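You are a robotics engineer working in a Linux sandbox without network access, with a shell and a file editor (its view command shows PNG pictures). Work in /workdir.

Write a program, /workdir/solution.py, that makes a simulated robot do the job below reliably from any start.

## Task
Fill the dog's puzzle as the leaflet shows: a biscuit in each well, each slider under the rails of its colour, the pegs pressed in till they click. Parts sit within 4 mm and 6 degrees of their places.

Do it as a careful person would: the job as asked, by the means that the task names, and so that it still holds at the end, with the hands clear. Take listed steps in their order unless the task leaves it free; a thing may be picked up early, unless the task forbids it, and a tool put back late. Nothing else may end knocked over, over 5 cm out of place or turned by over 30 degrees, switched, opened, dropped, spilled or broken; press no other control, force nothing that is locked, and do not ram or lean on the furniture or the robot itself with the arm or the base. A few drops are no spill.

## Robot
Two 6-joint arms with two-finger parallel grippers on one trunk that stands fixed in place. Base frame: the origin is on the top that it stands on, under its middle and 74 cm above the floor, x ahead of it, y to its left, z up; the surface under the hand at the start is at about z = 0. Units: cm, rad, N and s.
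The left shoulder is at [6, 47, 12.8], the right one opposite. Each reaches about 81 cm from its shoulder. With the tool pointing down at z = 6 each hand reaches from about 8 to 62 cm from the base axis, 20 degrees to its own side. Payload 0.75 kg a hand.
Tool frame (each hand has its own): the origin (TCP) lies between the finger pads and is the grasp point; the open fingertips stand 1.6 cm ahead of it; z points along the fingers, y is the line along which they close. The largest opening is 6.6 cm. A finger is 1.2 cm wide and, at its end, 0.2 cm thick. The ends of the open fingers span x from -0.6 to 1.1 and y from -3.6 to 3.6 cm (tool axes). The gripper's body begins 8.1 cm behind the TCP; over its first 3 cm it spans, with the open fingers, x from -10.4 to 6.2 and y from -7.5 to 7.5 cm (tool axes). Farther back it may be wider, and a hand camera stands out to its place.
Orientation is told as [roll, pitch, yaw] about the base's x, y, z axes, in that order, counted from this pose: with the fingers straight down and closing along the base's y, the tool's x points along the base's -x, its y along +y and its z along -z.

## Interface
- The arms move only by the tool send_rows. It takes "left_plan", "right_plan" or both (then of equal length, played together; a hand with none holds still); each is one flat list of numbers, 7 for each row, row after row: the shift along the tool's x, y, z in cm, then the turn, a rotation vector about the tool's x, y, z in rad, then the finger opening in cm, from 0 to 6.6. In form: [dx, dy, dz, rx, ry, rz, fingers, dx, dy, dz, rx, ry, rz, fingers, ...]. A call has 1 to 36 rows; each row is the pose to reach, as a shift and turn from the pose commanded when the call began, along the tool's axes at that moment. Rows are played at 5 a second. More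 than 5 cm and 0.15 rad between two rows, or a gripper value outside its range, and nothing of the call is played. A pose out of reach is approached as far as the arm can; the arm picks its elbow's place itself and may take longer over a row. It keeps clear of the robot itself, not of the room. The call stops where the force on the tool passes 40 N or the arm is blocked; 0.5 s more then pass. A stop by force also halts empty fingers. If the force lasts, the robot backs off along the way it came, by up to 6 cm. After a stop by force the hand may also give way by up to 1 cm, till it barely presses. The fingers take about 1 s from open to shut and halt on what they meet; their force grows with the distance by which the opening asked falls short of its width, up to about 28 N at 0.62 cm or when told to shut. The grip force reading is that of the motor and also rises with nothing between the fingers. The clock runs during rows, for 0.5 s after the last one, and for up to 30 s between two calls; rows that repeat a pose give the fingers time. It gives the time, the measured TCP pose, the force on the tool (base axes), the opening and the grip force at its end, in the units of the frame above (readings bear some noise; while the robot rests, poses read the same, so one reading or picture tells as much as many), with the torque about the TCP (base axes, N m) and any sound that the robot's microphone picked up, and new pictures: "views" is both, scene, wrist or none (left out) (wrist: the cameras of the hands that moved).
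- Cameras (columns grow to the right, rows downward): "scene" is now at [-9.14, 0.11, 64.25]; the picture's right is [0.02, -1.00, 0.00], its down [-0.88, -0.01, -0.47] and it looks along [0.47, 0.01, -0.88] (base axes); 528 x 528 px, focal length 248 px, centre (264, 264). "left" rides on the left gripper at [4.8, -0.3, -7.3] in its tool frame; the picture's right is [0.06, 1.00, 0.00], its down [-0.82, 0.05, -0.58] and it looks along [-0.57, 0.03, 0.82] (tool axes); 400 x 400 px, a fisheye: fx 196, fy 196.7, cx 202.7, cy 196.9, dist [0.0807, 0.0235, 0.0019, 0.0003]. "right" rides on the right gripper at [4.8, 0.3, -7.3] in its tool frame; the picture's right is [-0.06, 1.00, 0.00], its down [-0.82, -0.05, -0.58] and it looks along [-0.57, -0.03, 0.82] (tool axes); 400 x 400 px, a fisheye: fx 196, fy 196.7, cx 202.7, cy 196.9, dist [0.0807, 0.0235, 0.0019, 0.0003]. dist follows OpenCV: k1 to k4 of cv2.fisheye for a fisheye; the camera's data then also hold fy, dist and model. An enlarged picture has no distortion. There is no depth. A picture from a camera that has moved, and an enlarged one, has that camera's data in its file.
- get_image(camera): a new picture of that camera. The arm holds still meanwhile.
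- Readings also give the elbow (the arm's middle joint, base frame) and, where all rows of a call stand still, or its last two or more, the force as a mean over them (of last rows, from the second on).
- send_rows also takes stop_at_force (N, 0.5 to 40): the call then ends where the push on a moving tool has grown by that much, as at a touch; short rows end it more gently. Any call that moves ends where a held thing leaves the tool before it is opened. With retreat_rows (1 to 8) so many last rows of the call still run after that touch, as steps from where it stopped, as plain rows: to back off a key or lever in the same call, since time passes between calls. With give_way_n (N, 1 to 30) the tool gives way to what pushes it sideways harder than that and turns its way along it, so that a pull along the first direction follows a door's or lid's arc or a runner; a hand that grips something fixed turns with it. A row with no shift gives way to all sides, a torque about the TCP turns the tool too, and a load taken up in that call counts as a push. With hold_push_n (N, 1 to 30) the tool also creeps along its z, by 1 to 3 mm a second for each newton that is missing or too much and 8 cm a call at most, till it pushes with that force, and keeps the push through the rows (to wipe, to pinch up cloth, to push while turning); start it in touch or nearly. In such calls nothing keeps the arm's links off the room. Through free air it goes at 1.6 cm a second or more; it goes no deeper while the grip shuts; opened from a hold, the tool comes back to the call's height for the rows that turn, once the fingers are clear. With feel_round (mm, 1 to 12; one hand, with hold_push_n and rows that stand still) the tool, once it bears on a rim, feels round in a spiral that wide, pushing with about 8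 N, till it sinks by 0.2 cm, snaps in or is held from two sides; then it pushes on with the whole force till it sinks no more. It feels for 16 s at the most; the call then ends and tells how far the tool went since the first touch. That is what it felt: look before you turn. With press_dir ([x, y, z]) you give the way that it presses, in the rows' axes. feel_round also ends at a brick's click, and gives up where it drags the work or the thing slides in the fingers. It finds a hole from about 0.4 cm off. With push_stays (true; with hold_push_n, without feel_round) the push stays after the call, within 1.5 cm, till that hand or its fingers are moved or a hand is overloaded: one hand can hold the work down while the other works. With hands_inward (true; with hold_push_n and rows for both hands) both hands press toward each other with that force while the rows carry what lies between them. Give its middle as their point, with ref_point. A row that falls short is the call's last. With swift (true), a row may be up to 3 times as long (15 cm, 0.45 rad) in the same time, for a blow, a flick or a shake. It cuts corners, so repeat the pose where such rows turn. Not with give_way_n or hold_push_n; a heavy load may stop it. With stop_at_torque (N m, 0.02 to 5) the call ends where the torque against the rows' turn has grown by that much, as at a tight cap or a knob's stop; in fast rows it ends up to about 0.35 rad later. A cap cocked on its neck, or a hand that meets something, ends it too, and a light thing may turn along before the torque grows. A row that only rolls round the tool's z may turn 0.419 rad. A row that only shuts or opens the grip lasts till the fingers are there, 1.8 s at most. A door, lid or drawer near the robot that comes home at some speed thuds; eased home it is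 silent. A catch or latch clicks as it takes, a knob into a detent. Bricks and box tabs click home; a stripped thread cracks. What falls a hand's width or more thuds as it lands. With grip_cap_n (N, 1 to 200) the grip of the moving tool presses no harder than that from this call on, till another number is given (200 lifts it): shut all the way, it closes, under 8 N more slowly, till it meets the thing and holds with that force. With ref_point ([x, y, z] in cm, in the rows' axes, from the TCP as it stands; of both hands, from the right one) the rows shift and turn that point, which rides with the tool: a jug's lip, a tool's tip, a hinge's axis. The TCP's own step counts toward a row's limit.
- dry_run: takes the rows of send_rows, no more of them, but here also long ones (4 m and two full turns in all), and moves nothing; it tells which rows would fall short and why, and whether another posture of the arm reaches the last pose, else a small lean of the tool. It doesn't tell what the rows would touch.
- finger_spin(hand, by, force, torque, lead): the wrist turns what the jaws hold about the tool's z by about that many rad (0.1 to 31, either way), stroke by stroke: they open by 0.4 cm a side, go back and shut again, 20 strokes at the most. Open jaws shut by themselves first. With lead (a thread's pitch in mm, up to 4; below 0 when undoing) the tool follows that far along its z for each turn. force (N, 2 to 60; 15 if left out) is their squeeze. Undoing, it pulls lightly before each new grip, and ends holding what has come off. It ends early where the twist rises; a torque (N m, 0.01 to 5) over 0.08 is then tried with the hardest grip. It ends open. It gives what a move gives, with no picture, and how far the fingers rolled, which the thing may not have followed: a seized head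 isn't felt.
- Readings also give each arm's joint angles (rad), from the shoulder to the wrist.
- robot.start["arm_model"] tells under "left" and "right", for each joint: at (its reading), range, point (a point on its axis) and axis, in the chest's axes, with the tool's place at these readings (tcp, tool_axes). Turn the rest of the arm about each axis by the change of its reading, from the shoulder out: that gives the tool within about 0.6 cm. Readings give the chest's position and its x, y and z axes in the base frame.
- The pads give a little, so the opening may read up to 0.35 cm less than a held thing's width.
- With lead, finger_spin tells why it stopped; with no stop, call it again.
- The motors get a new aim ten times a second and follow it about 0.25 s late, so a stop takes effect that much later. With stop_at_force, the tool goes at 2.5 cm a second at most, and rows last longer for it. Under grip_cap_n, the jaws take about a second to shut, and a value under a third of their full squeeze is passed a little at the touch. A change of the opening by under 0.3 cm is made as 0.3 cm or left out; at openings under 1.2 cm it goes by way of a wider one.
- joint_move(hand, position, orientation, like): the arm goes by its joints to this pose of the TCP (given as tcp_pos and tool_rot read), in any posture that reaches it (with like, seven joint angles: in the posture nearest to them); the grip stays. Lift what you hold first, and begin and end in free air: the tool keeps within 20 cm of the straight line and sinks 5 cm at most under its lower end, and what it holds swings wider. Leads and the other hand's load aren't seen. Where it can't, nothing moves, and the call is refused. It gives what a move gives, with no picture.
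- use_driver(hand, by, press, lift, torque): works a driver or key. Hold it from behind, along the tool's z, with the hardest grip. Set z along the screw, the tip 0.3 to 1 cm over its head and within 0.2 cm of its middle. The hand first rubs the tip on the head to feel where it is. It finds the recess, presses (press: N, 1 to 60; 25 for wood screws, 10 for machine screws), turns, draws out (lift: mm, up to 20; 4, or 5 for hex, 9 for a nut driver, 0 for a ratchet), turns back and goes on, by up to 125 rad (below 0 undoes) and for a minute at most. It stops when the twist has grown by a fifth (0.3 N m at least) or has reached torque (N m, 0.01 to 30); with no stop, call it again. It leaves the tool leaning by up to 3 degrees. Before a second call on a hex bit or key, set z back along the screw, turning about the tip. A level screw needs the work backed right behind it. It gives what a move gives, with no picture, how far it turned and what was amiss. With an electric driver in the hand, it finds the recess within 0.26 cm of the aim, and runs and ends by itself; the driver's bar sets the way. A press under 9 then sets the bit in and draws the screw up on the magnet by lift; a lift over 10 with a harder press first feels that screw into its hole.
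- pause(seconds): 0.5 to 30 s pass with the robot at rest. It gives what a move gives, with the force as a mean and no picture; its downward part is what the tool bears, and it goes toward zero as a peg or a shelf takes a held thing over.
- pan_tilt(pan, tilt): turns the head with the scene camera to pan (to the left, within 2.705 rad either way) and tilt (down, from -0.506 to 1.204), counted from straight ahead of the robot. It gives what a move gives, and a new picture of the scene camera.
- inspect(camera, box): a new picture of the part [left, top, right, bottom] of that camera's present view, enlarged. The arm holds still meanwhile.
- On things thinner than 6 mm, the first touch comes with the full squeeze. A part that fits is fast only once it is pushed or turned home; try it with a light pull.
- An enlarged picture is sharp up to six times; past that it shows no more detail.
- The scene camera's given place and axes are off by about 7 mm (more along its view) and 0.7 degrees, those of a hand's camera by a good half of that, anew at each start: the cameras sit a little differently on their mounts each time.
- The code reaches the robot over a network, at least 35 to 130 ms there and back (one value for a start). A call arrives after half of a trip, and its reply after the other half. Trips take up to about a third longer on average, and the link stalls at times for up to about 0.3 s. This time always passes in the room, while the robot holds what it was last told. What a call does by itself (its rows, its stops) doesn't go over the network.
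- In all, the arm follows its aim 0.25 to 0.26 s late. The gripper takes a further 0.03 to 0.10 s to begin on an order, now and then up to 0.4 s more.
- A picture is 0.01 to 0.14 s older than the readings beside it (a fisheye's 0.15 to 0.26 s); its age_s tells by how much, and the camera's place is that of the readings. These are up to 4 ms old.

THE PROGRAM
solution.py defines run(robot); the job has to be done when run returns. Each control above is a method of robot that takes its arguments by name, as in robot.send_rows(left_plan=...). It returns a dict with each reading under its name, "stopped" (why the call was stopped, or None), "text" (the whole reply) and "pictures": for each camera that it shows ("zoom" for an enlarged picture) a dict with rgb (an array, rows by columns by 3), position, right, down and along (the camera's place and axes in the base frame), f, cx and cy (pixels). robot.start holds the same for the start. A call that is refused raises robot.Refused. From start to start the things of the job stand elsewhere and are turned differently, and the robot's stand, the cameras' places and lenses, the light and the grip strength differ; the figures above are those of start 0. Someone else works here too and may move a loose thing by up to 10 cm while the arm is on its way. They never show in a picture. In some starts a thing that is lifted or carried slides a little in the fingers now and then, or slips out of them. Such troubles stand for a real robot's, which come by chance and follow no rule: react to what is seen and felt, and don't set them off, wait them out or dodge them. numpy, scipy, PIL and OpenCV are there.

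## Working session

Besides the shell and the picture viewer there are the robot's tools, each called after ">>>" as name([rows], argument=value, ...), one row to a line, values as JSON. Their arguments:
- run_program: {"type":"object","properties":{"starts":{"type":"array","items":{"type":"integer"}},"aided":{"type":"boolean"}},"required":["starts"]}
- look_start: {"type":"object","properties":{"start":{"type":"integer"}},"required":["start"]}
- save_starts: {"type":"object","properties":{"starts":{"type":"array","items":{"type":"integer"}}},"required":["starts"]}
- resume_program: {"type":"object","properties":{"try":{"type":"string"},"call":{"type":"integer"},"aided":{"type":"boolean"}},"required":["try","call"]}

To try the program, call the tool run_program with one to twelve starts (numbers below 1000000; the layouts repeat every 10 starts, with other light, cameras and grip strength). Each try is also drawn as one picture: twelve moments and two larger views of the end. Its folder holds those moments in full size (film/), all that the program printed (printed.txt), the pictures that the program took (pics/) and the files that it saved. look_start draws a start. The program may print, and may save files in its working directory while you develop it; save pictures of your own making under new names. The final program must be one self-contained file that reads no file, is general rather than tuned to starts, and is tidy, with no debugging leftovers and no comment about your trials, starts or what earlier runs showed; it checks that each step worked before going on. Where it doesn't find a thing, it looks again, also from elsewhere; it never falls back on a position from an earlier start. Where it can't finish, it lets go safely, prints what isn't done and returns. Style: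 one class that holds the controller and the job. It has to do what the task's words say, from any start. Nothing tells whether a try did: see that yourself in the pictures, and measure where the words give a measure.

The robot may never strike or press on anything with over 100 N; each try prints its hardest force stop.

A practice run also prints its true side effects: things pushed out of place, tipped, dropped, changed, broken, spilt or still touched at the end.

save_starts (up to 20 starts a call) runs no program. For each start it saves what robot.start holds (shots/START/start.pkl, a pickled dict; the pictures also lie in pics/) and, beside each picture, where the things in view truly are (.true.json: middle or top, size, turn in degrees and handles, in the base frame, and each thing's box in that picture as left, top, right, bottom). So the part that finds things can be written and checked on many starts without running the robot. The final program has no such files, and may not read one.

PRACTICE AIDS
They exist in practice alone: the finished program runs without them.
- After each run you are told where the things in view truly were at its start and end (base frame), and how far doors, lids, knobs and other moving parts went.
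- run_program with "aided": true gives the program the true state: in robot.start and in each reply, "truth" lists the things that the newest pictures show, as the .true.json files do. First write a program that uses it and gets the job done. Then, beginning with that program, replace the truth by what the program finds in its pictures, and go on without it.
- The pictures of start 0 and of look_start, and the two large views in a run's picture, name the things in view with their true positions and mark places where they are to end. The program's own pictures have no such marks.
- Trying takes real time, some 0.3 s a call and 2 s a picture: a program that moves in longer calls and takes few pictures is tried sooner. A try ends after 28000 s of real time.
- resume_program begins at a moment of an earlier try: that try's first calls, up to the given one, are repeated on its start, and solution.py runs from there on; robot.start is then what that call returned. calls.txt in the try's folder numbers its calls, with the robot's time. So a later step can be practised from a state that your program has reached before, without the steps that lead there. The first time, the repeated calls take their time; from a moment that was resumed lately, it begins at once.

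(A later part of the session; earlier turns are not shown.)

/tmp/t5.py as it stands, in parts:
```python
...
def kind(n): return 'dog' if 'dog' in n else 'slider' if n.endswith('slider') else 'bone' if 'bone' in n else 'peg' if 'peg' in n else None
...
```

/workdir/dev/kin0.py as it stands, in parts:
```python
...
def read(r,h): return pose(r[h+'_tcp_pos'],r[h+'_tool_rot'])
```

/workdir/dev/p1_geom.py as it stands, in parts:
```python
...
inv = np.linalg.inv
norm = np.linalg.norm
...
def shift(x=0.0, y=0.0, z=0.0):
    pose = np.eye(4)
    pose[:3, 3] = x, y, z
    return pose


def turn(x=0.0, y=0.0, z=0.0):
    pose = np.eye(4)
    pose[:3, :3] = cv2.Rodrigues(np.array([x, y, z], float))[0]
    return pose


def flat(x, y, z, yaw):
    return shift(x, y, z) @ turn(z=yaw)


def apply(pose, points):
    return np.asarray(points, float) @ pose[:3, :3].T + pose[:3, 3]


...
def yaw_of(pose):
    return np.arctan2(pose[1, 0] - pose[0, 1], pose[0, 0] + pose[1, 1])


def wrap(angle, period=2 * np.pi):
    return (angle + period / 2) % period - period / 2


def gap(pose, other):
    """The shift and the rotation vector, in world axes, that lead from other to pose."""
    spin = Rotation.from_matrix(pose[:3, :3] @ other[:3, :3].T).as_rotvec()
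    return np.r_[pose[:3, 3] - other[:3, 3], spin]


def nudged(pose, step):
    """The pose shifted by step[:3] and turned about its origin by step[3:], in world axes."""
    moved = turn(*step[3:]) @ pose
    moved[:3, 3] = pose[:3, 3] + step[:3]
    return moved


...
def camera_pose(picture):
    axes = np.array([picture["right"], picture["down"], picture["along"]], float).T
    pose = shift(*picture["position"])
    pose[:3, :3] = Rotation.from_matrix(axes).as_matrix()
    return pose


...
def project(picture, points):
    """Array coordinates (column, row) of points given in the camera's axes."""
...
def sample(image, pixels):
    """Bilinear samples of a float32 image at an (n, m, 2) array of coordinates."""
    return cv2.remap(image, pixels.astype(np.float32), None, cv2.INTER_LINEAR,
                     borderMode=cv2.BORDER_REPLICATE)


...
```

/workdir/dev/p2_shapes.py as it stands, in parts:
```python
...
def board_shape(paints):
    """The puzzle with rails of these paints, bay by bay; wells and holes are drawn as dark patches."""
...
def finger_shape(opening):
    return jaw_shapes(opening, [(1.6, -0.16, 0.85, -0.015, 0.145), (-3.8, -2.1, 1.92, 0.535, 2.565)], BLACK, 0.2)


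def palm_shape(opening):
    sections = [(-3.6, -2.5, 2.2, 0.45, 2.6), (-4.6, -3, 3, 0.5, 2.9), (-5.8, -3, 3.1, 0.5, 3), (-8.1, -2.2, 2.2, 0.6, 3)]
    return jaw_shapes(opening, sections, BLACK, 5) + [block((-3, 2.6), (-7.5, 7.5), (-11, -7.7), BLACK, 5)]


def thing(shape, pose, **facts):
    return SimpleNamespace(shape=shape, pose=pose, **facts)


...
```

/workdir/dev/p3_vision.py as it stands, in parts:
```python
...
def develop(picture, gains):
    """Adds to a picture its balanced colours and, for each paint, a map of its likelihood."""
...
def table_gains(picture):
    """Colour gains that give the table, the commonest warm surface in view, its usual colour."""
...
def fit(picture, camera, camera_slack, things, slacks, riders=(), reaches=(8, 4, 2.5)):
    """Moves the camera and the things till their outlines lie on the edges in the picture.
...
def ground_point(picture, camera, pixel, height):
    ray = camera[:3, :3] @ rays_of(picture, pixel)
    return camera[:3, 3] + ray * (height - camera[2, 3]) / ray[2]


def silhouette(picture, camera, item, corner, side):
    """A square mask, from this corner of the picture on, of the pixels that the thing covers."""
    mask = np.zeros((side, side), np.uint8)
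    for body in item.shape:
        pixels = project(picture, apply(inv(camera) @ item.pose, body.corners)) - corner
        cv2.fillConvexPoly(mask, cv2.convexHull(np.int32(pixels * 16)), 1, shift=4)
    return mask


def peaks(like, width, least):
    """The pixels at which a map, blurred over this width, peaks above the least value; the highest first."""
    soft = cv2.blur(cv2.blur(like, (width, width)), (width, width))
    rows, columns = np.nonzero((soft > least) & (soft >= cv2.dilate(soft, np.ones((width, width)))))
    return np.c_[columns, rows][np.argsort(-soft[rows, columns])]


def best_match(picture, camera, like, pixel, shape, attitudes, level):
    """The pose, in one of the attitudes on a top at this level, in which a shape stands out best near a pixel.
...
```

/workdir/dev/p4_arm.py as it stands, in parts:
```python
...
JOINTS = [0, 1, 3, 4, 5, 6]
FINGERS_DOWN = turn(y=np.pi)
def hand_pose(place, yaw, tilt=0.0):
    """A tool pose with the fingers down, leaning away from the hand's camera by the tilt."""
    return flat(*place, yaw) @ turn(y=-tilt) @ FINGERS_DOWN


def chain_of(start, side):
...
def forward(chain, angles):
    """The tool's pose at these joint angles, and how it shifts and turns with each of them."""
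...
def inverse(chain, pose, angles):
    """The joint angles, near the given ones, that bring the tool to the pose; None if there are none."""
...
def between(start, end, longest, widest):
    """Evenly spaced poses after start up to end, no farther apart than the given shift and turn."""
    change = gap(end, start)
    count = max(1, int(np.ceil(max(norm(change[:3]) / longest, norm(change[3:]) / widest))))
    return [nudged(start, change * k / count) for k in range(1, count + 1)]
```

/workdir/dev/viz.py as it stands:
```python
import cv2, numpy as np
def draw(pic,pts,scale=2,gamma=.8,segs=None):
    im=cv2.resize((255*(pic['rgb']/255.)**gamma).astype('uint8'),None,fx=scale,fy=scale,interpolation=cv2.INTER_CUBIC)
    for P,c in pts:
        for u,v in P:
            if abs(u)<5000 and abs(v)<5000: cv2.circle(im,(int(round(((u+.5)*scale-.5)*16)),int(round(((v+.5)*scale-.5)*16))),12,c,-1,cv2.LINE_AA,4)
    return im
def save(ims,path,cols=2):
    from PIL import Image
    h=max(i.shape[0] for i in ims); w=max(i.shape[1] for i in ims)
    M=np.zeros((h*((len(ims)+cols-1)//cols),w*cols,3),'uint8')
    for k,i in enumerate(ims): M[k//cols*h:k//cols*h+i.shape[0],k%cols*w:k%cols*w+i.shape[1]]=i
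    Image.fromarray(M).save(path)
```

View /tmp/a.png

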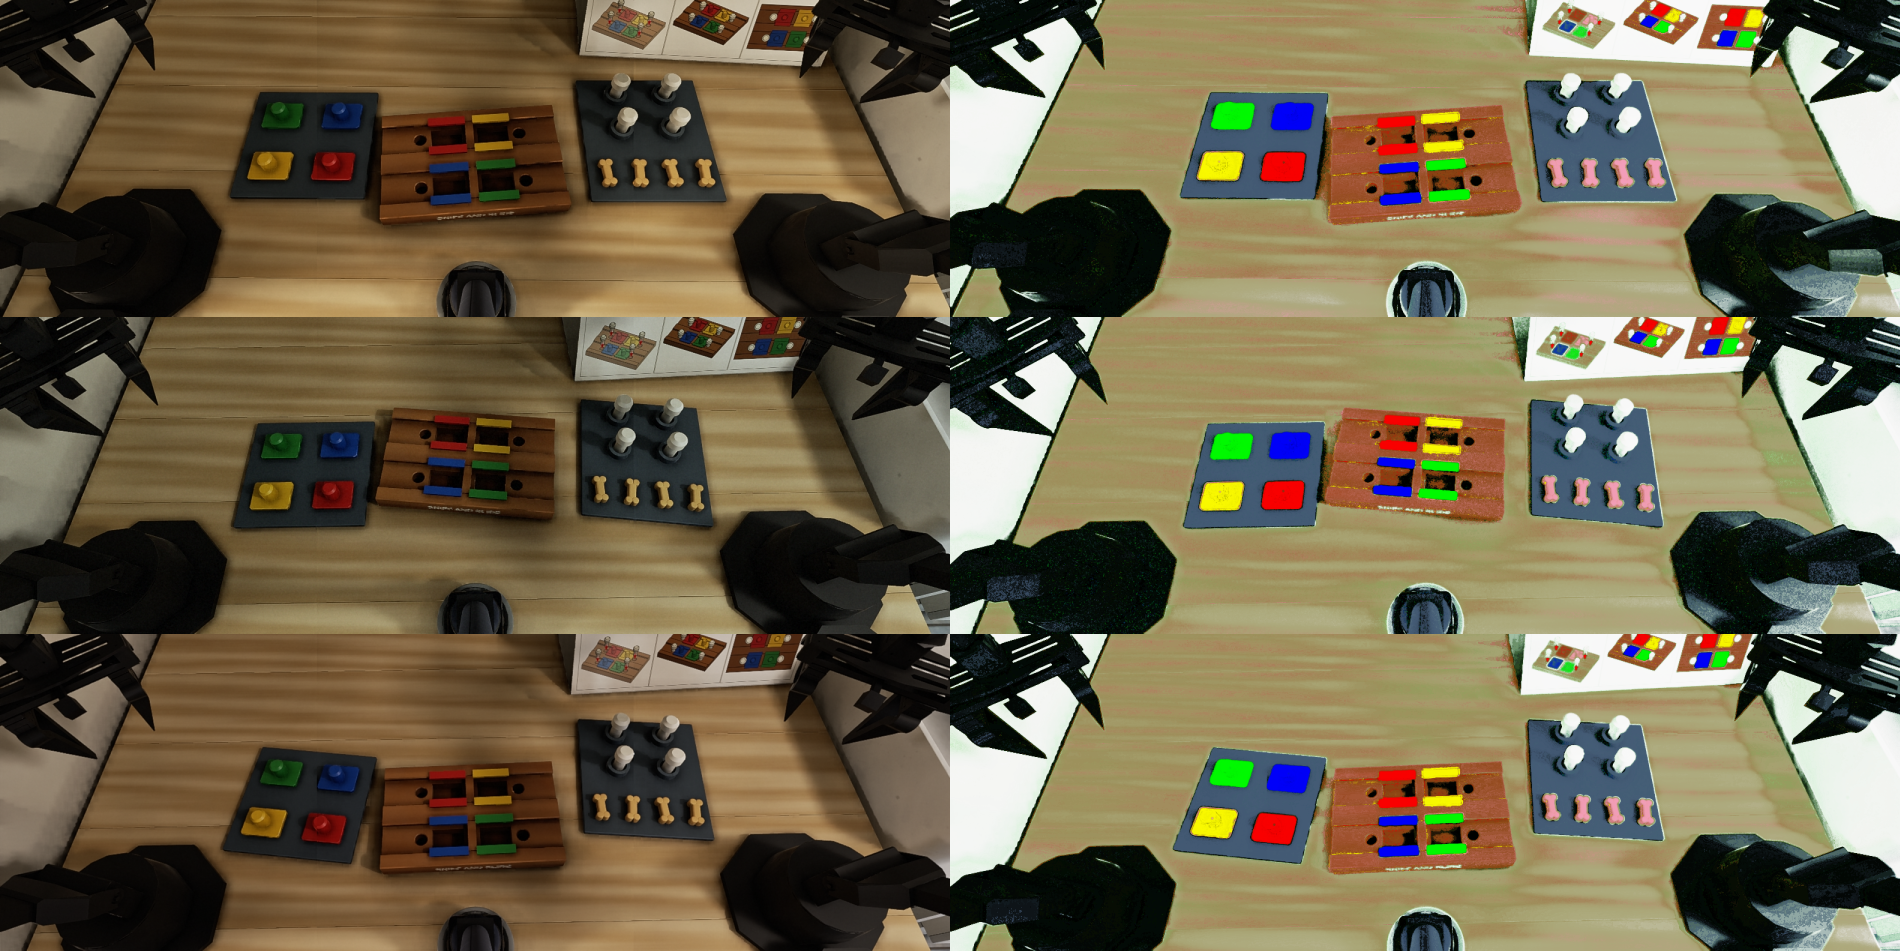

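```bash
cd /workdir; cat >> dev/p4_arm.py <<'E'


def error_terms(chain, angles):
    """How the usual flaws of an arm (joint zeros, sag, its stand) each move the tool off its reading."""
    pose, jacobian = forward(chain, angles)
    sag = jacobian[:, 1:5] * jacobian[2, 1:5] / 50
    stand = np.r_[np.cross(np.eye(3), pose[:3, 3] - chain.points[0]).T, np.eye(3)]
    return np.c_[0.035 * jacobian, 0.02 * sag, np.eye(6, 3), 0.012 * stand]
E
cat > dev/p5_job.py <<'E'


# ---------------------------------------------------------------- the controller and the job

STIFFNESS = np.array([200.0, 340.0, 280.0, 30.0, 105.0, 25.0])  # N m per rad
FRICTION_LAGS = np.array([[-3, -25, -11, -3, -4, -4], [3, 0, 0, 3, 3, 4]]) / 1000
CLEAR_HEIGHT = 7.2
GRIPS = {  # the place on the part, the place between the fingers, the opening beforehand, the width, the force
    "biscuit": SimpleNamespace(height=0.6, pad=(0.35, 0, 1.6), opening=3.0, width=1.16, force=6),
    "slider": SimpleNamespace(height=1.9, pad=(0.3, 0, 0.9), opening=4.2, width=2.2, force=200),
    "peg": SimpleNamespace(height=4.3, pad=(0.3, 0, 1.0), opening=4.6, width=2.7, force=200),
}


class PuzzleFiller:
    """Finds the puzzle and its parts, and puts them together with both arms.

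    A step that goes wrong raises RuntimeError; the job then clears the hands, looks anew and tries again.
    """

    def __init__(self, robot):
        self.robot = robot
        self.left, self.right = self.arms = [
            SimpleNamespace(side=side, sign=sign, chain=chain_of(robot.start, side), opening=6.6, squeeze=200, load=None,
                            lags=FRICTION_LAGS.copy(), flaws=np.zeros(16), doubt=np.eye(16), rest=np.zeros(6),
                            seen_at=np.zeros(3), mount=None, gains=None)
            for side, sign in (("left", 1), ("right", -1))]
        self.scene = robot.start["pictures"]["scene"]
        self.scene_camera = camera_pose(self.scene)
        self.board = None
        self.bays = [SimpleNamespace(x=side * CHANNEL_X, end=end, paint=None, biscuit=False, slider=False, peg=False)
                     for side, end in BAYS]
        self.parts = []
        self.note(robot.start)
        for arm in self.arms:
            arm.aim = arm.read

    # ------------------------------------------------------------ moving

    def note(self, reply):
        """Takes over the readings of a reply."""
        self.reply = reply
        for arm in self.arms:
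            arm.read = shift(*reply[arm.side + "_tcp_pos"])
            arm.read[:3, :3] = Rotation.from_euler("xyz", reply[arm.side + "_tool_rot"]).as_matrix() @ FINGERS_DOWN[:3, :3]
            arm.joints = reply[arm.side + "_joint angles"]
            angles = np.array(arm.joints)[JOINTS]
            exact = inverse(arm.chain, arm.read, angles)
            arm.angles = angles if exact is None else exact
            arm.width = reply[arm.side + "_opening"]
            arm.force = np.array(reply.get(arm.side + "_mean force", reply[arm.side + "_wrist_force"]))

    def error(self, arm, angles):
        """How far the tool truly lies from its reading at these angles, as the hand's camera has shown."""
        away = norm(forward(arm.chain, angles)[0][:3, 3] - arm.seen_at)
        return error_terms(arm.chain, angles) @ arm.flaws + arm.rest * np.exp(-(away / 15) ** 2)

    def learn_error(self, arm, tool):
        """Updates the arm's flaws from a true pose of the tool (a Kalman step)."""
        terms, seen = error_terms(arm.chain, arm.angles), gap(tool, arm.read)
        noise = np.diag([0.12] * 3 + [0.008] * 3) ** 2
        gain = arm.doubt @ terms.T @ inv(terms @ arm.doubt @ terms.T + noise)
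        arm.flaws = arm.flaws + gain @ (seen - terms @ arm.flaws)
        arm.doubt = arm.doubt - gain @ terms @ arm.doubt + 0.0004 * np.eye(len(arm.flaws))
        arm.rest, arm.seen_at = seen - terms @ arm.flaws, arm.read[:3, 3]

    def tool(self, arm):
        return nudged(arm.read, self.error(arm, arm.angles))

    def angles_for(self, arm, pose, angles):
        """The joint readings at which the tool truly has this pose; None if it is out of easy reach."""
        for _ in range(2):
            angles = inverse(arm.chain, nudged(pose, -self.error(arm, angles)), angles)
            if angles is None:
                return None
        inside = (angles > arm.chain.limits[:, 0] + 0.05) & (angles < arm.chain.limits[:, 1] - 0.05)
        return angles if inside.all() and angles[2] > 0.35 else None

    def play(self, arm, aims, hold=1):
        """Sends the arm through these commanded poses."""
        path = []
        for start, end in zip([arm.aim, *aims], aims):
            path += between(start, end, 4.0, 0.14)
        path += [path[-1]] * hold
        for first in range(0, len(path), 36):
            poses = path[first:first + 36]
            plan = np.ravel([[*gap(inv(arm.aim) @ pose, np.eye(4)), arm.opening] for pose in poses]).tolist()
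            self.note(self.robot.send_rows(**{arm.side + "_plan": plan}, grip_cap_n=arm.squeeze))
            arm.aim = arm.read if self.reply["stopped"] else poses[-1]
            if self.reply["stopped"]:
                raise RuntimeError(f"the {arm.side} arm was stopped ({self.reply['stopped']})")

    def lag(self, arm):
        aimed = inverse(arm.chain, arm.aim, arm.angles)
        return np.zeros(6) if aimed is None else aimed - arm.angles

    def drive(self, arm, path, touching=False):
        """Follows a path of joint angles, leading each joint by what its friction takes in that direction."""
        aims, angles, lag, way = [], arm.angles, self.lag(arm), np.zeros(6)
        lag = np.clip(lag, *arm.lags)
        for ahead in path:
            way = np.where(np.abs(ahead - angles) > 0.0007, np.sign(ahead - angles), way)
            lag = np.where(way == 0, lag, np.where(way > 0, arm.lags[1], arm.lags[0]))
            aims.append(forward(arm.chain, ahead + lag)[0])
            angles = ahead
        self.play(arm, aims)
        if not touching:
            lag = self.lag(arm)
            for row, moved in enumerate((way < 0, way > 0)):
                arm.lags[row, moved] += 0.7 * np.clip(lag - arm.lags[row], -0.02, 0.02)[moved]
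            arm.lags.sort(axis=0)

    def move(self, arm, *goals, stride=2.5, touching=False):
        """Takes the tool along straight lines through these true poses."""
        path, angles = [], arm.angles
        for start, end in zip([self.tool(arm), *goals], goals):
            for pose in between(start, end, stride, 0.12):
                angles = self.angles_for(arm, pose, angles)
                if angles is None:
                    raise RuntimeError(f"the {arm.side} arm can't reach {pose[:3, 3].round(1)}")
                path.append(angles)
        self.drive(arm, path, touching)

    def settle(self, arm, goal, tolerance):
        """Trims the pose till the fingertips, or what they hold, are this near the goal sideways."""
        point = arm.load.pose[:3, 3] if arm.load else (0.35, 0, 1.6)
        for attempt in range(7):
            tool = self.tool(arm)
            miss = gap(goal @ shift(*point), tool @ shift(*point))
            if attempt == 6 or (norm(miss[:2]) < tolerance and abs(miss[2]) < 0.2 and norm(miss[3:]) < 0.02):
                return miss
            jacobian = forward(arm.chain, arm.angles)[1]
            jacobian[:3] += np.cross(jacobian[3:].T, tool[:3, :3] @ point).T
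            weights = 1 / np.array([0.02, 0.02, 0.08, 0.008, 0.008, 0.005])
            reluctance = np.diag(1 / np.array([0.006, 0.003, 0.006, 0.015, 0.015, 0.03]))
            if norm(miss[:3]) > 0.4:
                reluctance /= 10
            step = np.linalg.lstsq(np.r_[jacobian * weights[:, None], reluctance], np.r_[miss * weights, np.zeros(6)], rcond=None)[0]
            self.drive(arm, [arm.angles + step])

    def lowest(self, arm, tool):
        """The height of the lowest point of the fingers and their load, with the tool in this pose."""
        points = [apply(tool, [(-0.2, 0, 1.6), (0.9, 0, 1.6)])]
        if arm.load:
            points += [apply(tool @ arm.load.pose, body.corners) for body in arm.load.shape]
        return np.concatenate(points)[:, 2].min()

    def raised(self, arm, tool, height):
        return shift(z=max(0.0, height - self.lowest(arm, tool))) @ tool

    def travel(self, arm, goal):
        """Goes to a pose over the top of everything on the table."""
        tool = self.tool(arm)
        self.move(arm, self.raised(arm, tool, CLEAR_HEIGHT), self.raised(arm, goal, CLEAR_HEIGHT), goal)

    def grip(self, arm, opening, squeeze=None):
        arm.opening, arm.squeeze = opening, squeeze or arm.squeeze
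        self.play(arm, [arm.aim], hold=2)

    def park(self, arm):
        """Takes the arm out of the scene camera's view, to a commanded pose that is known exactly."""
        home = hand_pose((22, 42 * arm.sign, 22), 0.6 * arm.sign)
        if norm(gap(arm.aim, home)) < 1e-6:
            return
        tool = self.tool(arm)
        self.move(arm, self.raised(arm, tool, CLEAR_HEIGHT + 2), home, stride=3.5)
        turns = Rotation.from_matrix((home @ FINGERS_DOWN)[:3, :3]).as_euler("xyz")
        self.note(self.robot.joint_move(hand=arm.side, position=home[:3, 3].tolist(), orientation=turns.tolist(), like=arm.joints))
        arm.aim = home

    # ------------------------------------------------------------ seeing with the scene camera

    def overview(self, ahead):
        """A band across the table, this far ahead, pieced together from three enlarged scene pictures."""
        rows, columns = self.scene["rgb"].shape[:2]
        side = columns // 3
        middle = project(self.scene, apply(inv(self.scene_camera), (ahead, 0, 0)))[1]
        top = int(np.clip(middle - side / 2, 0, rows - side))
        tiles = [self.robot.inspect(camera="scene", box=[k * side, top, (k + 1) * side, top + side])["pictures"]["zoom"]
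                 for k in range(3)]
        picture = dict(tiles[0], rgb=np.hstack([tile["rgb"] for tile in tiles]))
        return develop(picture, table_gains(picture))

    def find_board(self, picture):
        """Finds the puzzle and its rails' colours; its known size also corrects the camera's pose."""
        camera, maps = self.scene_camera, picture["maps"]
        slack = [(2, 2, 0, 0, 0, 0.1)]
        if self.board:
            found = fit(picture, camera, [0] * 6, [self.board], slack, reaches=(4, 2.5))
            if found.share[0] > 0.45:
                self.board.pose = found.poses[0]
                return
        wood = peaks(maps[WOOD], 100, 0.25)
        if not len(wood):
            raise RuntimeError("the puzzle isn't in view")
        turns = [turn(z=yaw) for yaw in np.arange(-np.pi / 2, np.pi / 2, 0.05)]
        pose = best_match(picture, camera, maps[[WOOD, *COLOURS]].sum(0), wood[0], board_shape([]), turns, 0)[1]
        paints = []
        for bay in self.bays:
            rails = [[(bay.x + x, bay.end * y, RAIL_TOP) for x in (-2.5, 2.5) for y in np.linspace(1.5, 5.5, 9)]]
            pixels = project(picture, apply(inv(camera) @ pose, rails))
            paints.append(max(COLOURS, key=lambda paint: sample(maps[paint], pixels).sum()))
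        board = thing(board_shape(paints), pose)
        found = fit(picture, camera, [0] * 6 if self.board else [0.7, 0.7, 1, 0.012, 0.012, 0.012], [board], slack)
        if len(set(paints)) < 4 or found.share[0] < 0.4:
            raise RuntimeError("the puzzle isn't plain to see")
        self.scene_camera, self.board = found.camera, thing(board.shape, found.poses[0])
        for bay, paint in zip(self.bays, paints):
            bay.paint = paint

    def level_under(self, picture, pixel):
        """The height of the top that a thing at this pixel lies on; None for a drawing or a spot out of reach."""
        spot = ground_point(picture, self.scene_camera, pixel, RIDGE_TOP)
        if (np.abs(apply(inv(self.board.pose), spot)[:2]) < HALF_BOARD).all():
            return RIDGE_TOP
        tray, table, white = (cv2.getRectSubPix(picture["maps"][paint], (side, side), tuple(map(float, pixel))).mean()
                              for paint, side in ((TRAY, 50), (TABLE, 50), (WHITE, 130)))
        if white > 0.25 or not (2 < spot[0] < 50 and abs(spot[1]) < 55):
            return None
        return TRAY_TOP if tray > table else 0.0

    def find_parts(self, picture, kind, paint, most):
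        """The likeliest parts of one paint in the scene picture."""
        camera, shape, like = self.scene_camera, SHAPES[paint], picture["maps"][paint].copy()
        for rail in (body for body in self.board.shape if body.paint == paint):
            pixels = project(picture, apply(inv(camera) @ self.board.pose, rail.corners))
            cv2.fillConvexPoly(like, cv2.convexHull(np.int32(pixels * 16)), 0.5, shift=4)
        turns = [turn(z=yaw) for yaw in np.arange(0, np.pi, np.pi / 18)]
        if kind == "peg":
            turns = [np.eye(4)] + [turn(z=yaw) @ turn(y=1.45) for yaw in np.arange(0, 2 * np.pi, np.pi / 12)]
        matches = []
        levels = [(pixel, self.level_under(picture, pixel)) for pixel in peaks(like, 31 if kind == "slider" else 19, 0.2)]
        for pixel, level in [entry for entry in levels if entry[1] is not None][:40]:
            matches.append(best_match(picture, camera, like, pixel, shape, turns, level))
        parts = []
        for score, pose in sorted(matches, key=lambda match: -match[0]):
            if score < 0.3 or len(parts) == most:
                break
            if all(norm(pose[:2, 3] - part.pose[:2, 3]) > 1.8 for part in parts):
                found = fit(picture, camera, [0] * 6, [thing(shape, pose)], [(0.4, 0.4, 0, 0, 0, 0.15)], reaches=(4, 2.5))
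                parts.append(thing(shape, found.poses[0], kind=kind, paint=paint, bay=None, score=score, share=found.share[0]))
        return parts

    def survey(self):
        """Parks the arms and finds the puzzle and the parts anew."""
        for arm in self.arms:
            self.park(arm)
        picture = self.overview(23)
        self.find_board(picture)
        self.parts = self.find_parts(picture, "biscuit", BAKE, 4) + self.find_parts(picture, "peg", WHITE, 4)
        for paint in COLOURS:
            self.parts += self.find_parts(picture, "slider", paint, 1)

    # ------------------------------------------------------------ seeing with the hands' cameras

    def photo(self, arm):
        return self.robot.get_image(camera=arm.side)["pictures"][arm.side]

    def find_mount(self, arm):
        """Measures where the camera sits on the hand, from the outline of the open fingers."""
        self.grip(arm, 6.6)
        picture = self.photo(arm)
        arm.gains = table_gains(picture)
        tool = inv(camera_pose(picture)) @ arm.read
        found = fit(develop(picture, arm.gains), np.eye(4), [0] * 6, [thing(finger_shape(6.6), tool)],
                    [[0.4] * 3 + [0.007] * 3], [thing(palm_shape(6.6), tool)], (20, 12, 6, 3, 3))
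        if found.share[0] < 0.6:
            raise RuntimeError(f"the {arm.side} camera doesn't show the fingers")
        arm.mount = inv(found.poses[0])

    def hand_shape(self, arm):
        return finger_shape(arm.width - 0.1) + palm_shape(arm.width - 0.1)

    def look(self, arm, target=None):
        """Measures the tool's true pose from the things in view, and its load's and the target's poses.

        Returns the share of the target's outline that was found.
        """
        picture = develop(self.photo(arm), arm.gains)
        tool, to_camera = self.tool(arm), inv(arm.mount)
        near = [item for item in [self.board, *self.parts] if item is not arm.load
                and (item is self.board or norm(item.pose[:3, 3] - tool[:3, 3]) < 20)]
        riders = [thing(self.hand_shape(arm), to_camera)]
        if arm.load:
            world = [thing(item.shape, to_camera @ inv(tool) @ item.pose) for item in near]
            held = fit(picture, arm.mount, [0] * 6, [arm.load], [(0.4, 0.05, 0.4, 0.04, 0.2, 0.08)], riders + world, (12, 6, 3, 2.5))
            arm.load.pose, arm.load.share = held.poses[0], held.share[0]
            riders.append(thing(arm.load.shape, to_camera @ arm.load.pose))
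        terms = error_terms(arm.chain, arm.angles)
        slack = np.sqrt(np.diag(terms @ arm.doubt @ terms.T)) + ([0.2] * 3 + [0.008] * 3)
        camera = tool @ arm.mount
        if slack[3:].max() > 0.03:
            camera = aim(picture, camera, near, riders, 0.15)
        slacks = [(0.6, 0.6, 0.3, 0, 0, 0.15) if item is target and item is not self.board else (0.1, 0.1, 0.03, 0, 0, 0.01)
                  for item in near]
        found = fit(picture, camera, slack, near, slacks, riders, (12, 6, 3, 2.5))
        self.last_look = picture, found, near, riders
        if found.share @ found.expected > 0.4 * found.expected.sum():
            self.learn_error(arm, found.camera @ to_camera)
        for item, pose, share in zip(near, found.poses, found.share):
            item.share = share
            if share > 0.4:
                item.pose = pose
        return target.share if target else None

    def calibrate(self, arm):
        """Learns the camera's place and the arm's flaws from two views of the puzzle."""
        self.find_mount(arm)
        for y, z, tilt in ((14, 16, 0.1), (6, 10, 0.3)):
            self.travel(arm, hand_pose(apply(self.board.pose, (0, y * arm.sign, z)), self.heading(arm), tilt))
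            if self.look(arm, self.board) < 0.4:
                raise RuntimeError(f"the {arm.side} camera doesn't show the puzzle")

    # ------------------------------------------------------------ handling parts

    def heading(self, arm):
        """The yaw in which this hand works along the puzzle's channels."""
        return yaw_of(self.board.pose) - arm.sign * np.pi / 2

    def seat(self, arm, bay, y, z):
        """The pose of a part in a bay, this far from the middle and at this height."""
        return flat(*apply(self.board.pose, (bay.x, bay.end * y, z)), self.heading(arm))

    def tilt_for(self, arm, place):
        """The least lean of the hand with which it reaches over this place with a well bent elbow."""
        for tilt in np.radians(np.arange(0, 36, 5)):
            angles = self.angles_for(arm, hand_pose((*place[:2], 9), self.heading(arm), tilt), arm.angles)
            if angles is not None and angles[2] > 0.85:
                break
        return tilt

    def pick(self, arm, part, heading, tilt):
        """Takes a part, with the hand's yaw as near to the heading as the part's shape allows."""
        grip = GRIPS[part.kind]

        def grasp():
            yaw = heading if part.kind == "peg" else heading + wrap(yaw_of(part.pose) - heading, np.pi)
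            part.pose = flat(*part.pose[:3, 3], yaw)
            return hand_pose(apply(part.pose, (0, 0, grip.height)), yaw, tilt) @ shift(*-np.array(grip.pad))

        arm.opening = grip.opening
        self.travel(arm, shift(z=4) @ grasp())
        if self.look(arm, part) < 0.5:
            raise RuntimeError(f"the {part.kind} isn't where it was")
        self.move(arm, shift(z=1.8) @ grasp())
        if self.look(arm, part) < 0.5:
            raise RuntimeError(f"the {part.kind} isn't where it was")
        self.settle(arm, shift(z=1.5) @ grasp(), 0.15)
        self.move(arm, grasp(), stride=0.8)
        self.settle(arm, grasp(), 0.12)
        self.grip(arm, 0.0, grip.force)
        if not -0.45 < arm.width - grip.width < 0.25:
            raise RuntimeError(f"the fingers didn't get the {part.kind}")
        tool = self.tool(arm)
        part.pose = inv(tool) @ part.pose
        part.pose[1, 3] = 0
        arm.load = part
        self.move(arm, shift(z=1.6) @ tool, stride=0.5, touching=True)

    def holding(self, arm, pose):
        """The tool's pose that brings its load to this pose."""
        return pose @ inv(arm.load.pose)

    def bring(self, arm, bay, y, z):
        """Carries the load to above its place and lines it up with the puzzle."""
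        self.travel(arm, self.holding(arm, self.seat(arm, bay, y, z + 1.5)))
        for height, tolerance in ((z + 0.5, 0.2), (z, 0.07)):
            if self.look(arm, self.board) < 0.35 or arm.load.share < 0.4:
                raise RuntimeError(f"the {arm.load.kind} or the puzzle isn't where it should be")
            goal = self.holding(arm, self.seat(arm, bay, y, height))
            self.move(arm, goal, stride=0.8)
            self.settle(arm, goal, tolerance)

    def let_go(self, arm, by):
        part, arm.load = arm.load, None
        part.pose = self.tool(arm) @ part.pose
        self.grip(arm, GRIPS[part.kind].width + by)
        return part

    def press(self, arm, force):
        """Pushes straight down with about this force."""
        torques = forward(arm.chain, arm.angles)[1][2] * -force / 100
        self.play(arm, between(arm.aim, forward(arm.chain, arm.angles + arm.lags.mean(0) * [1, 0, 1, 1, 1, 1] + torques / STIFFNESS)[0], 0.4, 0.1), hold=2)

    def place_biscuit(self, bay):
        arm = self.right
        part = max((part for part in self.parts if part.kind == "biscuit" and not part.bay), key=lambda part: part.pose[1, 3])
        self.pick(arm, part, 0.0, self.tilt_for(arm, self.seat(arm, bay, WELL_Y, 0)[:3, 3]))
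        self.bring(arm, bay, WELL_Y, RAIL_TOP + 0.3)
        self.move(arm, self.holding(arm, self.seat(arm, bay, WELL_Y, WELL_FLOOR + 0.7)), stride=0.6)
        self.let_go(arm, 0.45)
        part.pose, part.bay = self.seat(arm, bay, WELL_Y, WELL_FLOOR), bay
        self.move(arm, shift(z=4.5) @ self.tool(arm), stride=0.8)
        self.look(arm, self.board)
        bay.biscuit = True

    def place_slider(self, bay):
        arm = self.left
        part = next(part for part in self.parts if part.paint == bay.paint)
        self.pick(arm, part, -np.pi / 2, self.tilt_for(arm, self.seat(arm, bay, ENTRY_Y, 0)[:3, 3]))
        self.bring(arm, bay, ENTRY_Y, RIDGE_TOP + 0.4)
        self.move(arm, self.holding(arm, self.seat(arm, bay, ENTRY_Y, CHANNEL_FLOOR - 0.1)), stride=0.3, touching=True)
        self.look(arm, self.board)
        for y in (9, 8, 7, 6, 5, 4, 3.4):
            self.move(arm, self.holding(arm, self.seat(arm, bay, y, CHANNEL_FLOOR - 0.1)), stride=0.5, touching=True)
        self.look(arm, self.board)
        self.let_go(arm, 1.0)
        part.pose, part.bay = self.seat(arm, bay, WELL_Y, CHANNEL_FLOOR), bay
        self.move(arm, shift(z=4) @ self.tool(arm), stride=0.8)
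        self.look(arm, part)
        bay.slider = True

    def place_peg(self, bay):
        arm = self.right
        part = max((part for part in self.parts if part.kind == "peg" and not part.bay), key=lambda part: part.pose[1, 3])
        self.pick(arm, part, 0.6, self.tilt_for(arm, self.seat(arm, bay, HOLE_Y, 0)[:3, 3]))
        self.bring(arm, bay, HOLE_Y, CHANNEL_FLOOR + 0.6)
        self.move(arm, self.holding(arm, self.seat(arm, bay, HOLE_Y, CHANNEL_FLOOR - 0.8)), stride=0.3, touching=True)
        for force in (6, 6, 10, 14, 18, 22, 26, 28):
            self.press(arm, force)
        self.press(arm, 0)
        self.look(arm, self.board)
        self.let_go(arm, 1.0)
        part.bay = bay
        self.move(arm, shift(z=4) @ self.tool(arm), stride=0.8)
        self.look(arm, part)
        bay.peg = True

    def run(self):
        self.survey()
        self.calibrate(self.right)
        for bay in self.bays:
            self.place_biscuit(bay)
        self.survey()
        self.calibrate(self.left)
        for bay in self.bays:
            self.place_slider(bay)
        self.park(self.left)
        for bay in self.bays:
            self.place_peg(bay)
        self.survey()


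def run(robot):
    PuzzleFiller(robot).run()
E
cat > dev/load.py <<'E'
import sys,json,pickle,time,glob; sys.path.insert(0,'dev')
for f in 'p1_geom p2_shapes p3_vision p4_arm p5_job'.split(): exec(compile(open(f'dev/{f}.py').read(),f'dev/{f}.py','exec'))
from viz import *
np.set_printoptions(precision=2,suppress=True,linewidth=200)
NS=SimpleNamespace
PAL=np.array([(255,0,0),(255,255,0),(0,0,255),(0,255,0),(140,70,20),(70,90,120),(255,160,200),(255,255,255),(0,0,0),(170,170,120)],float)
def classes(pic): return np.einsum('khw,kc->hwc',pic['maps'],PAL).clip(0,255).astype('uint8')
E
cat > /tmp/t12.py <<'E'
exec(open('dev/load.py').read())
for d in sorted(glob.glob('runs/009_*')):
    o=pickle.load(open(d+'/log.pkl','rb')); p=dict(o['tiles'][0],rgb=np.hstack([t['rgb'] for t in o['tiles']])); p=develop(p,table_gains(p))
    t0=time.time()
    rb=NS(start=o['start'],get_image=lambda camera:dict(pictures=o['hands'])); J=PuzzleFiller(rb); J.note(o['read']); J.park=lambda a:None; J.grip=lambda *a:None; J.overview=lambda a:p
    J.survey(); T=o['start']['truth']
    bd=[t for t in T if 'dog' in t['name']][0]; B=flat(*bd['centre'][:2],0,np.radians(bd['yaw']+90)); g=gap(J.board.pose,B)
    print(d,round(time.time()-t0,1),'board',g[:2],np.degrees(g[5]).round(1),[b.paint for b in J.bays])
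    M=B@inv(J.board.pose); out=[]
    for q in J.parts:
        P=M@q.pose; t=min((t for t in T if q.kind in t['name'] and 'board' not in t['name']),key=lambda t:norm(P[:2,3]-t['centre'][:2]))
        out.append(f"{q.kind[0]} {q.score:.2f}/{q.share:.2f} {(P[:2,3]-t['centre'][:2]).round(1)} z{P[2,3]:.1f} {np.degrees(wrap(yaw_of(P)-np.radians(t['yaw']),np.pi)) if q.kind!='peg' else P[2,2]:.0f}")
    print('  ',' | '.join(out))
    for a in J.arms: J.find_mount(a); print('   mount',a.mount[:3,3],end='')
    print()
E
python /tmp/t12.py
```

```text
Traceback (most recent call last):
  File "/tmp/t12.py", line 6, in <module>
    J.survey(); T=o['start']['truth']
    ~~~~~~~~^^
  File "dev/p5_job.py", line 249, in survey
    self.find_board(picture)
    ~~~~~~~~~~~~~~~^^^^^^^^^
  File "dev/p5_job.py", line 206, in find_board
    raise RuntimeError("the puzzle isn't plain to see")
RuntimeError: the puzzle isn't plain to see
```

```bash
cd /workdir; python - <<'E'
s=open('dev/p5_job.py').read()
s=s.replace('''        wood = peaks(maps[WOOD], 100, 0.25)
''','''        like = maps[[WOOD, *COLOURS]].sum(0)
        wood = peaks(like, 181, 0.2)
''').replace("best_match(picture, camera, maps[[WOOD, *COLOURS]].sum(0), wood[0]","best_match(picture, camera, like, wood[0]")
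open('dev/p5_job.py','w').write(s)
E
python /tmp/t12.py
```

```text
runs/009_start11 1.2 board [ 1.41 -0.09] -0.2 [0, 2, 1, 3]
   b 0.62/0.93 [ 0. -0.] z0.9 -0 | b 0.61/0.95 [ 0.1 -0. ] z0.9 -0 | b 0.59/0.93 [ 0. -0.] z0.9 -0 | b 0.57/0.93 [-0. -0.] z0.9 -0 | p 0.78/0.78 [-0.  0.] z0.9 1 | p 0.78/0.79 [-0.1  0. ] z0.9 1 | p 0.56/0.50 [  8.1 -20.2] z0.9 0 | s 0.91/0.86 [0.1 0. ] z0.9 0 | s 0.85/0.97 [0.5 0.4] z0.0 0 | s 0.86/0.80 [0. 0.] z0.9 -1 | s 0.87/0.80 [0. 0.] z0.9 0
   mount [ 4.6  -0.44 -7.22]   mount [ 4.27  0.08 -6.24]
runs/009_start12 1.1 board [ 0.21 -0.48] -0.3 [0, 2, 1, 3]
   b 0.56/0.92 [ 0.1 -0. ] z0.9 0 | b 0.56/0.89 [-0. -0.] z0.9 -0 | b 0.54/0.84 [0. 0.] z0.9 -0 | b 0.54/0.86 [0. 0.] z0.9 0 | p 0.76/0.78 [-0. -0.] z0.9 1 | p 0.75/0.75 [0. 0.] z0.9 1 | p 0.70/0.72 [-0.  -0.1] z0.9 1 | p 0.44/0.40 [ 12.8 -20. ] z0.9 0 | s 0.90/0.92 [0.2 0. ] z0.9 1 | s 0.86/0.90 [ 0.1 -0. ] z0.9 0 | s 0.81/0.84 [ 0.1 -0. ] z0.9 -1 | s 0.84/0.89 [ 0.1 -0.1] z0.9 -0
   mount [ 5.07 -0.64 -7.53]   mount [ 4.44 -0.11 -7.03]
runs/009_start15 1.1 board [ 0.28 -0.34] -0.8 [0, 2, 1, 3]
   b 0.57/0.88 [ 0.3 -0. ] z0.9 0 | b 0.56/0.90 [ 0.2 -0.1] z0.9 1 | b 0.56/0.91 [ 0.3 -0. ] z0.9 1 | b 0.56/0.90 [ 0.3 -0. ] z0.9 0 | p 0.75/0.76 [0.2 0. ] z0.9 1 | p 0.75/0.74 [0.2 0.1] z0.9 1 | p 0.70/0.71 [0.3 0.1] z0.9 1 | p 0.69/0.73 [0.2 0.1] z0.9 1 | s 0.89/0.97 [-0.1  0.1] z0.9 -0 | s 0.85/0.86 [-0.2  0.1] z0.9 0 | s 0.84/0.69 [-0.   0.1] z0.9 -1 | s 0.84/0.71 [-0.1  0.1] z0.9 -0
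   mount [ 5.11 -0.24 -7.67]   mount [ 5.07  0.18 -7.85]
runs/009_start16 1.1 board [ 0.97 -0.32] 0.5 [0, 2, 1, 3]
   b 0.55/0.93 [-0.1 -0. ] z0.9 -1 | b 0.55/0.90 [-0.1 -0. ] z0.9 -0 | b 0.55/0.90 [-0.2  0. ] z0.9 -0 | b 0.52/0.89 [-0.1 -0. ] z0.9 -0 | p 0.70/0.75 [-0.2  0. ] z0.9 1 | p 0.69/0.75 [-0.2  0. ] z0.9 1 | p 0.66/0.73 [ 0.5 -0.5] z-0.0 1 | p 0.65/0.73 [ 0.5 -0.6] z-0.0 1 | s 0.90/0.97 [0.2 0. ] z0.9 -1 | s 0.84/0.93 [ 0.1 -0. ] z0.9 0 | s 0.88/0.76 [ 0.1 -0. ] z0.9 -1 | s 0.85/0.71 [ 0.1 -0. ] z0.9 0
   mount [ 4.42  0.07 -6.48]   mount [ 4.67  0.47 -7.12]
runs/009_start18 1.1 board [ 1.86 -0.31] 0.0 [0, 2, 1, 3]
   b 0.47/0.89 [-0.1  0.1] z0.9 -2 | b 0.45/0.85 [-0.1  0.1] z0.9 -1 | b 0.42/0.76 [-0.2  0.1] z0.9 -2 | b 0.41/0.76 [-0.2  0.1] z0.9 -1 | p 0.77/0.76 [-0.2  0. ] z0.9 1 | p 0.77/0.78 [-0.1  0. ] z0.9 1 | p 0.53/0.50 [ 12.3 -27.3] z0.9 0 | s 0.87/0.88 [0.2 0. ] z0.9 1 | s 0.82/0.84 [0.2 0.1] z0.9 -0 | s 0.81/0.92 [0.2 0. ] z0.9 -1 | s 0.84/0.87 [ 0.2 -0. ] z0.9 -1
   mount [ 4.75 -0.31 -6.9 ]   mount [ 5.35  0.6  -7.57]
runs/009_start19 1.2 board [0.48 0.1 ] -0.4 [0, 2, 1, 3]
   b 0.50/0.89 [ 0.3 -0.1] z0.9 -0 | b 0.50/0.86 [ 0.2 -0.1] z0.9 -0 | b 0.49/0.85 [ 0.3 -0.1] z0.9 -0 | b 0.48/0.78 [ 0.2 -0.1] z0.9 -0 | p 0.78/0.75 [0.2 0. ] z0.9 1 | p 0.76/0.75 [ 0.9 -0.4] z-0.0 1 | p 0.75/0.76 [0.2 0. ] z0.9 1 | p 0.69/0.72 [ 0.9 -0.5] z-0.0 1 | s 0.90/0.77 [-0.1 -0.1] z0.9 0 | s 0.84/0.88 [0.3 0.3] z-0.0 0 | s 0.88/0.90 [-0.1  0. ] z0.9 1 | s 0.88/0.89 [-0.1  0. ] z0.9 0
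   mount [ 4.35 -0.56 -7.21]   mount [ 5.14  0.28 -7.44]
```

```bash
cd /workdir; python - <<'E'
s=open('dev/p5_job.py').read()
a=s.index("    def level_under"); b=s.index("    def survey")
s=s[:a]+'''    def level_under(self, picture, trays, pixel):
        """The height of the top that shows at this pixel; None if it is no top of the table within reach."""
        spot = ground_point(picture, self.scene_camera, pixel, RIDGE_TOP)
        if (np.abs(apply(inv(self.board.pose), spot)[:2]) < HALF_BOARD).all():
            return RIDGE_TOP
        if not (2 < spot[0] < 44 and abs(spot[1]) < 50):
            return None
        spot = tuple(map(float, pixel))
        if any(cv2.pointPolygonTest(tray, spot, False) > 0 for tray in trays):
            return TRAY_TOP
        bare = sum(cv2.getRectSubPix(picture["maps"][paint], (90, 90), spot).mean() for paint in (TABLE, BAKE, TRAY))
        return 0.0 if bare > 0.4 else None

    def find_parts(self, picture, kind, paint, most):
        """The likeliest parts of one paint in the scene picture."""
        camera, shape, like = self.scene_camera, SHAPES[paint], picture["maps"][paint].copy()
        for rail in (body for body in self.board.shape if body.paint == paint):
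            pixels = project(picture, apply(inv(camera) @ self.board.pose, rail.corners))
            cv2.fillConvexPoly(like, cv2.convexHull(np.int32(pixels * 16)), 0.5, shift=4)
        turns = [turn(z=yaw) for yaw in np.arange(0, np.pi, np.pi / 18)]
        if kind == "peg":
            turns = [np.eye(4)] + [turn(z=yaw) @ turn(y=1.45) for yaw in np.arange(0, 2 * np.pi, np.pi / 12)]
        trays = patches(picture["maps"][TRAY], 12000)
        matches = [best_match(picture, camera, like, pixel, shape, turns, TRAY_TOP)
                   for pixel in peaks(like, 31 if kind == "slider" else 19, 0.2)[:120]]
        parts = []
        for score, pose in sorted(matches, key=lambda match: -match[0]):
            if score < 0.3 or len(parts) == most:
                break
            level = self.level_under(picture, trays, project(picture, apply(inv(camera), (*pose[:2, 3], TRAY_TOP))))
            if level is None:
                continue
            pose = slid(pose, camera, level - TRAY_TOP)
            if all(norm(pose[:2, 3] - part.pose[:2, 3]) > 1.8 for part in parts):
                found = fit(picture, camera, [0] * 6, [thing(shape, pose)], [(0.4, 0.4, 0, 0, 0, 0.15)], reaches=(4, 2.5))
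                parts.append(thing(shape, found.poses[0], kind=kind, paint=paint, bay=None, score=score, share=found.share[0]))
        return parts

'''+s[b:]
open('dev/p5_job.py','w').write(s)
s=open('dev/p3_vision.py').read()
s=s.replace('''def silhouette(''','''def slid(pose, camera, rise):
    """The pose moved along the camera's line of sight, till it is higher by the rise."""
    sight = pose[:3, 3] - camera[:3, 3]
    return shift(*(sight * rise / sight[2])) @ pose


def patches(like, least):
    """The convex outlines of a map's regions of at least so many pixels."""
    mask = cv2.morphologyEx(np.uint8(cv2.blur(like, (5, 5)) > 0.5), cv2.MORPH_OPEN, np.ones((5, 5)))
    regions = cv2.findContours(mask, cv2.RETR_EXTERNAL, cv2.CHAIN_APPROX_SIMPLE)[0]
    return [cv2.convexHull(region) for region in regions if cv2.contourArea(region) > least]


def silhouette(''')
open('dev/p3_vision.py','w').write(s)
E
python /tmp/t12.py | grep -v mount
```

```text
runs/009_start11 1.9 board [ 1.41 -0.09] -0.2 [0, 2, 1, 3]
   b 0.62/0.93 [ 0. -0.] z0.9 -0 | b 0.61/0.95 [ 0.1 -0. ] z0.9 -0 | b 0.59/0.93 [ 0. -0.] z0.9 -0 | b 0.57/0.93 [-0. -0.] z0.9 -0 | p 0.78/0.78 [-0.  0.] z0.9 1 | p 0.78/0.79 [-0.1  0. ] z0.9 1 | p 0.73/0.76 [-0. -0.] z0.9 1 | p 0.71/0.73 [-0.1 -0. ] z0.9 1 | s 0.91/0.86 [0.1 0. ] z0.9 0 | s 0.85/0.94 [ 0.1 -0. ] z0.9 1 | s 0.86/0.80 [0. 0.] z0.9 -1 | s 0.87/0.80 [0. 0.] z0.9 0
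runs/009_start12 1.6 board [ 0.21 -0.48] -0.3 [0, 2, 1, 3]
   b 0.56/0.92 [ 0.1 -0. ] z0.9 0 | b 0.56/0.89 [-0. -0.] z0.9 -0 | b 0.54/0.84 [0. 0.] z0.9 -0 | b 0.54/0.86 [0. 0.] z0.9 0 | p 0.76/0.78 [-0. -0.] z0.9 1 | p 0.75/0.75 [0. 0.] z0.9 1 | p 0.71/0.76 [-0.  0.] z0.9 1 | p 0.70/0.72 [-0.  -0.1] z0.9 1 | s 0.90/0.92 [0.2 0. ] z0.9 1 | s 0.86/0.90 [ 0.1 -0. ] z0.9 0 | s 0.81/0.84 [ 0.1 -0. ] z0.9 -1 | s 0.84/0.89 [ 0.1 -0.1] z0.9 -0
runs/009_start15 1.7 board [ 0.28 -0.34] -0.8 [0, 2, 1, 3]
   b 0.57/0.88 [ 0.3 -0. ] z0.9 0 | b 0.56/0.90 [ 0.2 -0.1] z0.9 1 | b 0.56/0.91 [ 0.3 -0. ] z0.9 1 | b 0.56/0.90 [ 0.3 -0. ] z0.9 0 | p 0.75/0.76 [0.2 0. ] z0.9 1 | p 0.75/0.74 [0.2 0.1] z0.9 1 | p 0.70/0.71 [0.3 0.1] z0.9 1 | p 0.69/0.73 [0.2 0.1] z0.9 1 | s 0.89/0.97 [-0.1  0.1] z0.9 -0 | s 0.85/0.86 [-0.2  0.1] z0.9 0 | s 0.84/0.69 [-0.   0.1] z0.9 -1 | s 0.84/0.71 [-0.1  0.1] z0.9 -0
runs/009_start16 1.9 board [ 0.97 -0.32] 0.5 [0, 2, 1, 3]
   b 0.55/0.93 [-0.1 -0. ] z0.9 -1 | b 0.55/0.90 [-0.1 -0. ] z0.9 -0 | b 0.55/0.90 [-0.2  0. ] z0.9 -0 | b 0.52/0.89 [-0.1 -0. ] z0.9 -0 | p 0.70/0.75 [-0.2  0. ] z0.9 1 | p 0.69/0.75 [-0.2  0. ] z0.9 1 | p 0.66/0.73 [-0.2 -0. ] z0.9 1 | p 0.66/0.73 [ 0.5 -0.5] z-0.0 1 | s 0.90/0.97 [0.2 0. ] z0.9 -1 | s 0.84/0.93 [ 0.1 -0. ] z0.9 0 | s 0.88/0.76 [ 0.1 -0. ] z0.9 -1 | s 0.85/0.71 [ 0.1 -0. ] z0.9 0
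runs/009_start18 1.9 board [ 1.86 -0.31] 0.0 [0, 2, 1, 3]
   b 0.47/0.89 [-0.1  0.1] z0.9 -2 | b 0.45/0.85 [-0.1  0.1] z0.9 -1 | b 0.42/0.76 [-0.2  0.1] z0.9 -2 | b 0.41/0.76 [-0.2  0.1] z0.9 -1 | p 0.77/0.76 [-0.2  0. ] z0.9 1 | p 0.77/0.78 [-0.1  0. ] z0.9 1 | p 0.73/0.76 [-0.1  0. ] z0.9 1 | p 0.70/0.73 [-0.2 -0.1] z0.9 1 | s 0.87/0.88 [0.2 0. ] z0.9 1 | s 0.82/0.84 [0.2 0.1] z0.9 -0 | s 0.81/0.92 [0.2 0. ] z0.9 -1 | s 0.84/0.87 [ 0.2 -0. ] z0.9 -1
runs/009_start19 1.8 board [0.48 0.1 ] -0.4 [0, 2, 1, 3]
   b 0.50/0.89 [ 0.3 -0.1] z0.9 -0 | b 0.50/0.86 [ 0.2 -0.1] z0.9 -0 | b 0.49/0.85 [ 0.3 -0.1] z0.9 -0 | b 0.48/0.78 [ 0.2 -0.1] z0.9 -0 | p 0.78/0.75 [0.2 0. ] z0.9 1 | p 0.75/0.77 [0.2 0. ] z0.9 1 | p 0.75/0.76 [0.2 0. ] z0.9 1 | p 0.69/0.72 [0.2 0. ] z0.9 1 | s 0.90/0.77 [-0.1 -0.1] z0.9 0 | s 0.83/0.81 [-0.2 -0.1] z0.9 0 | s 0.88/0.90 [-0.1  0. ] z0.9 1 | s 0.88/0.89 [-0.1  0. ] z0.9 0
```

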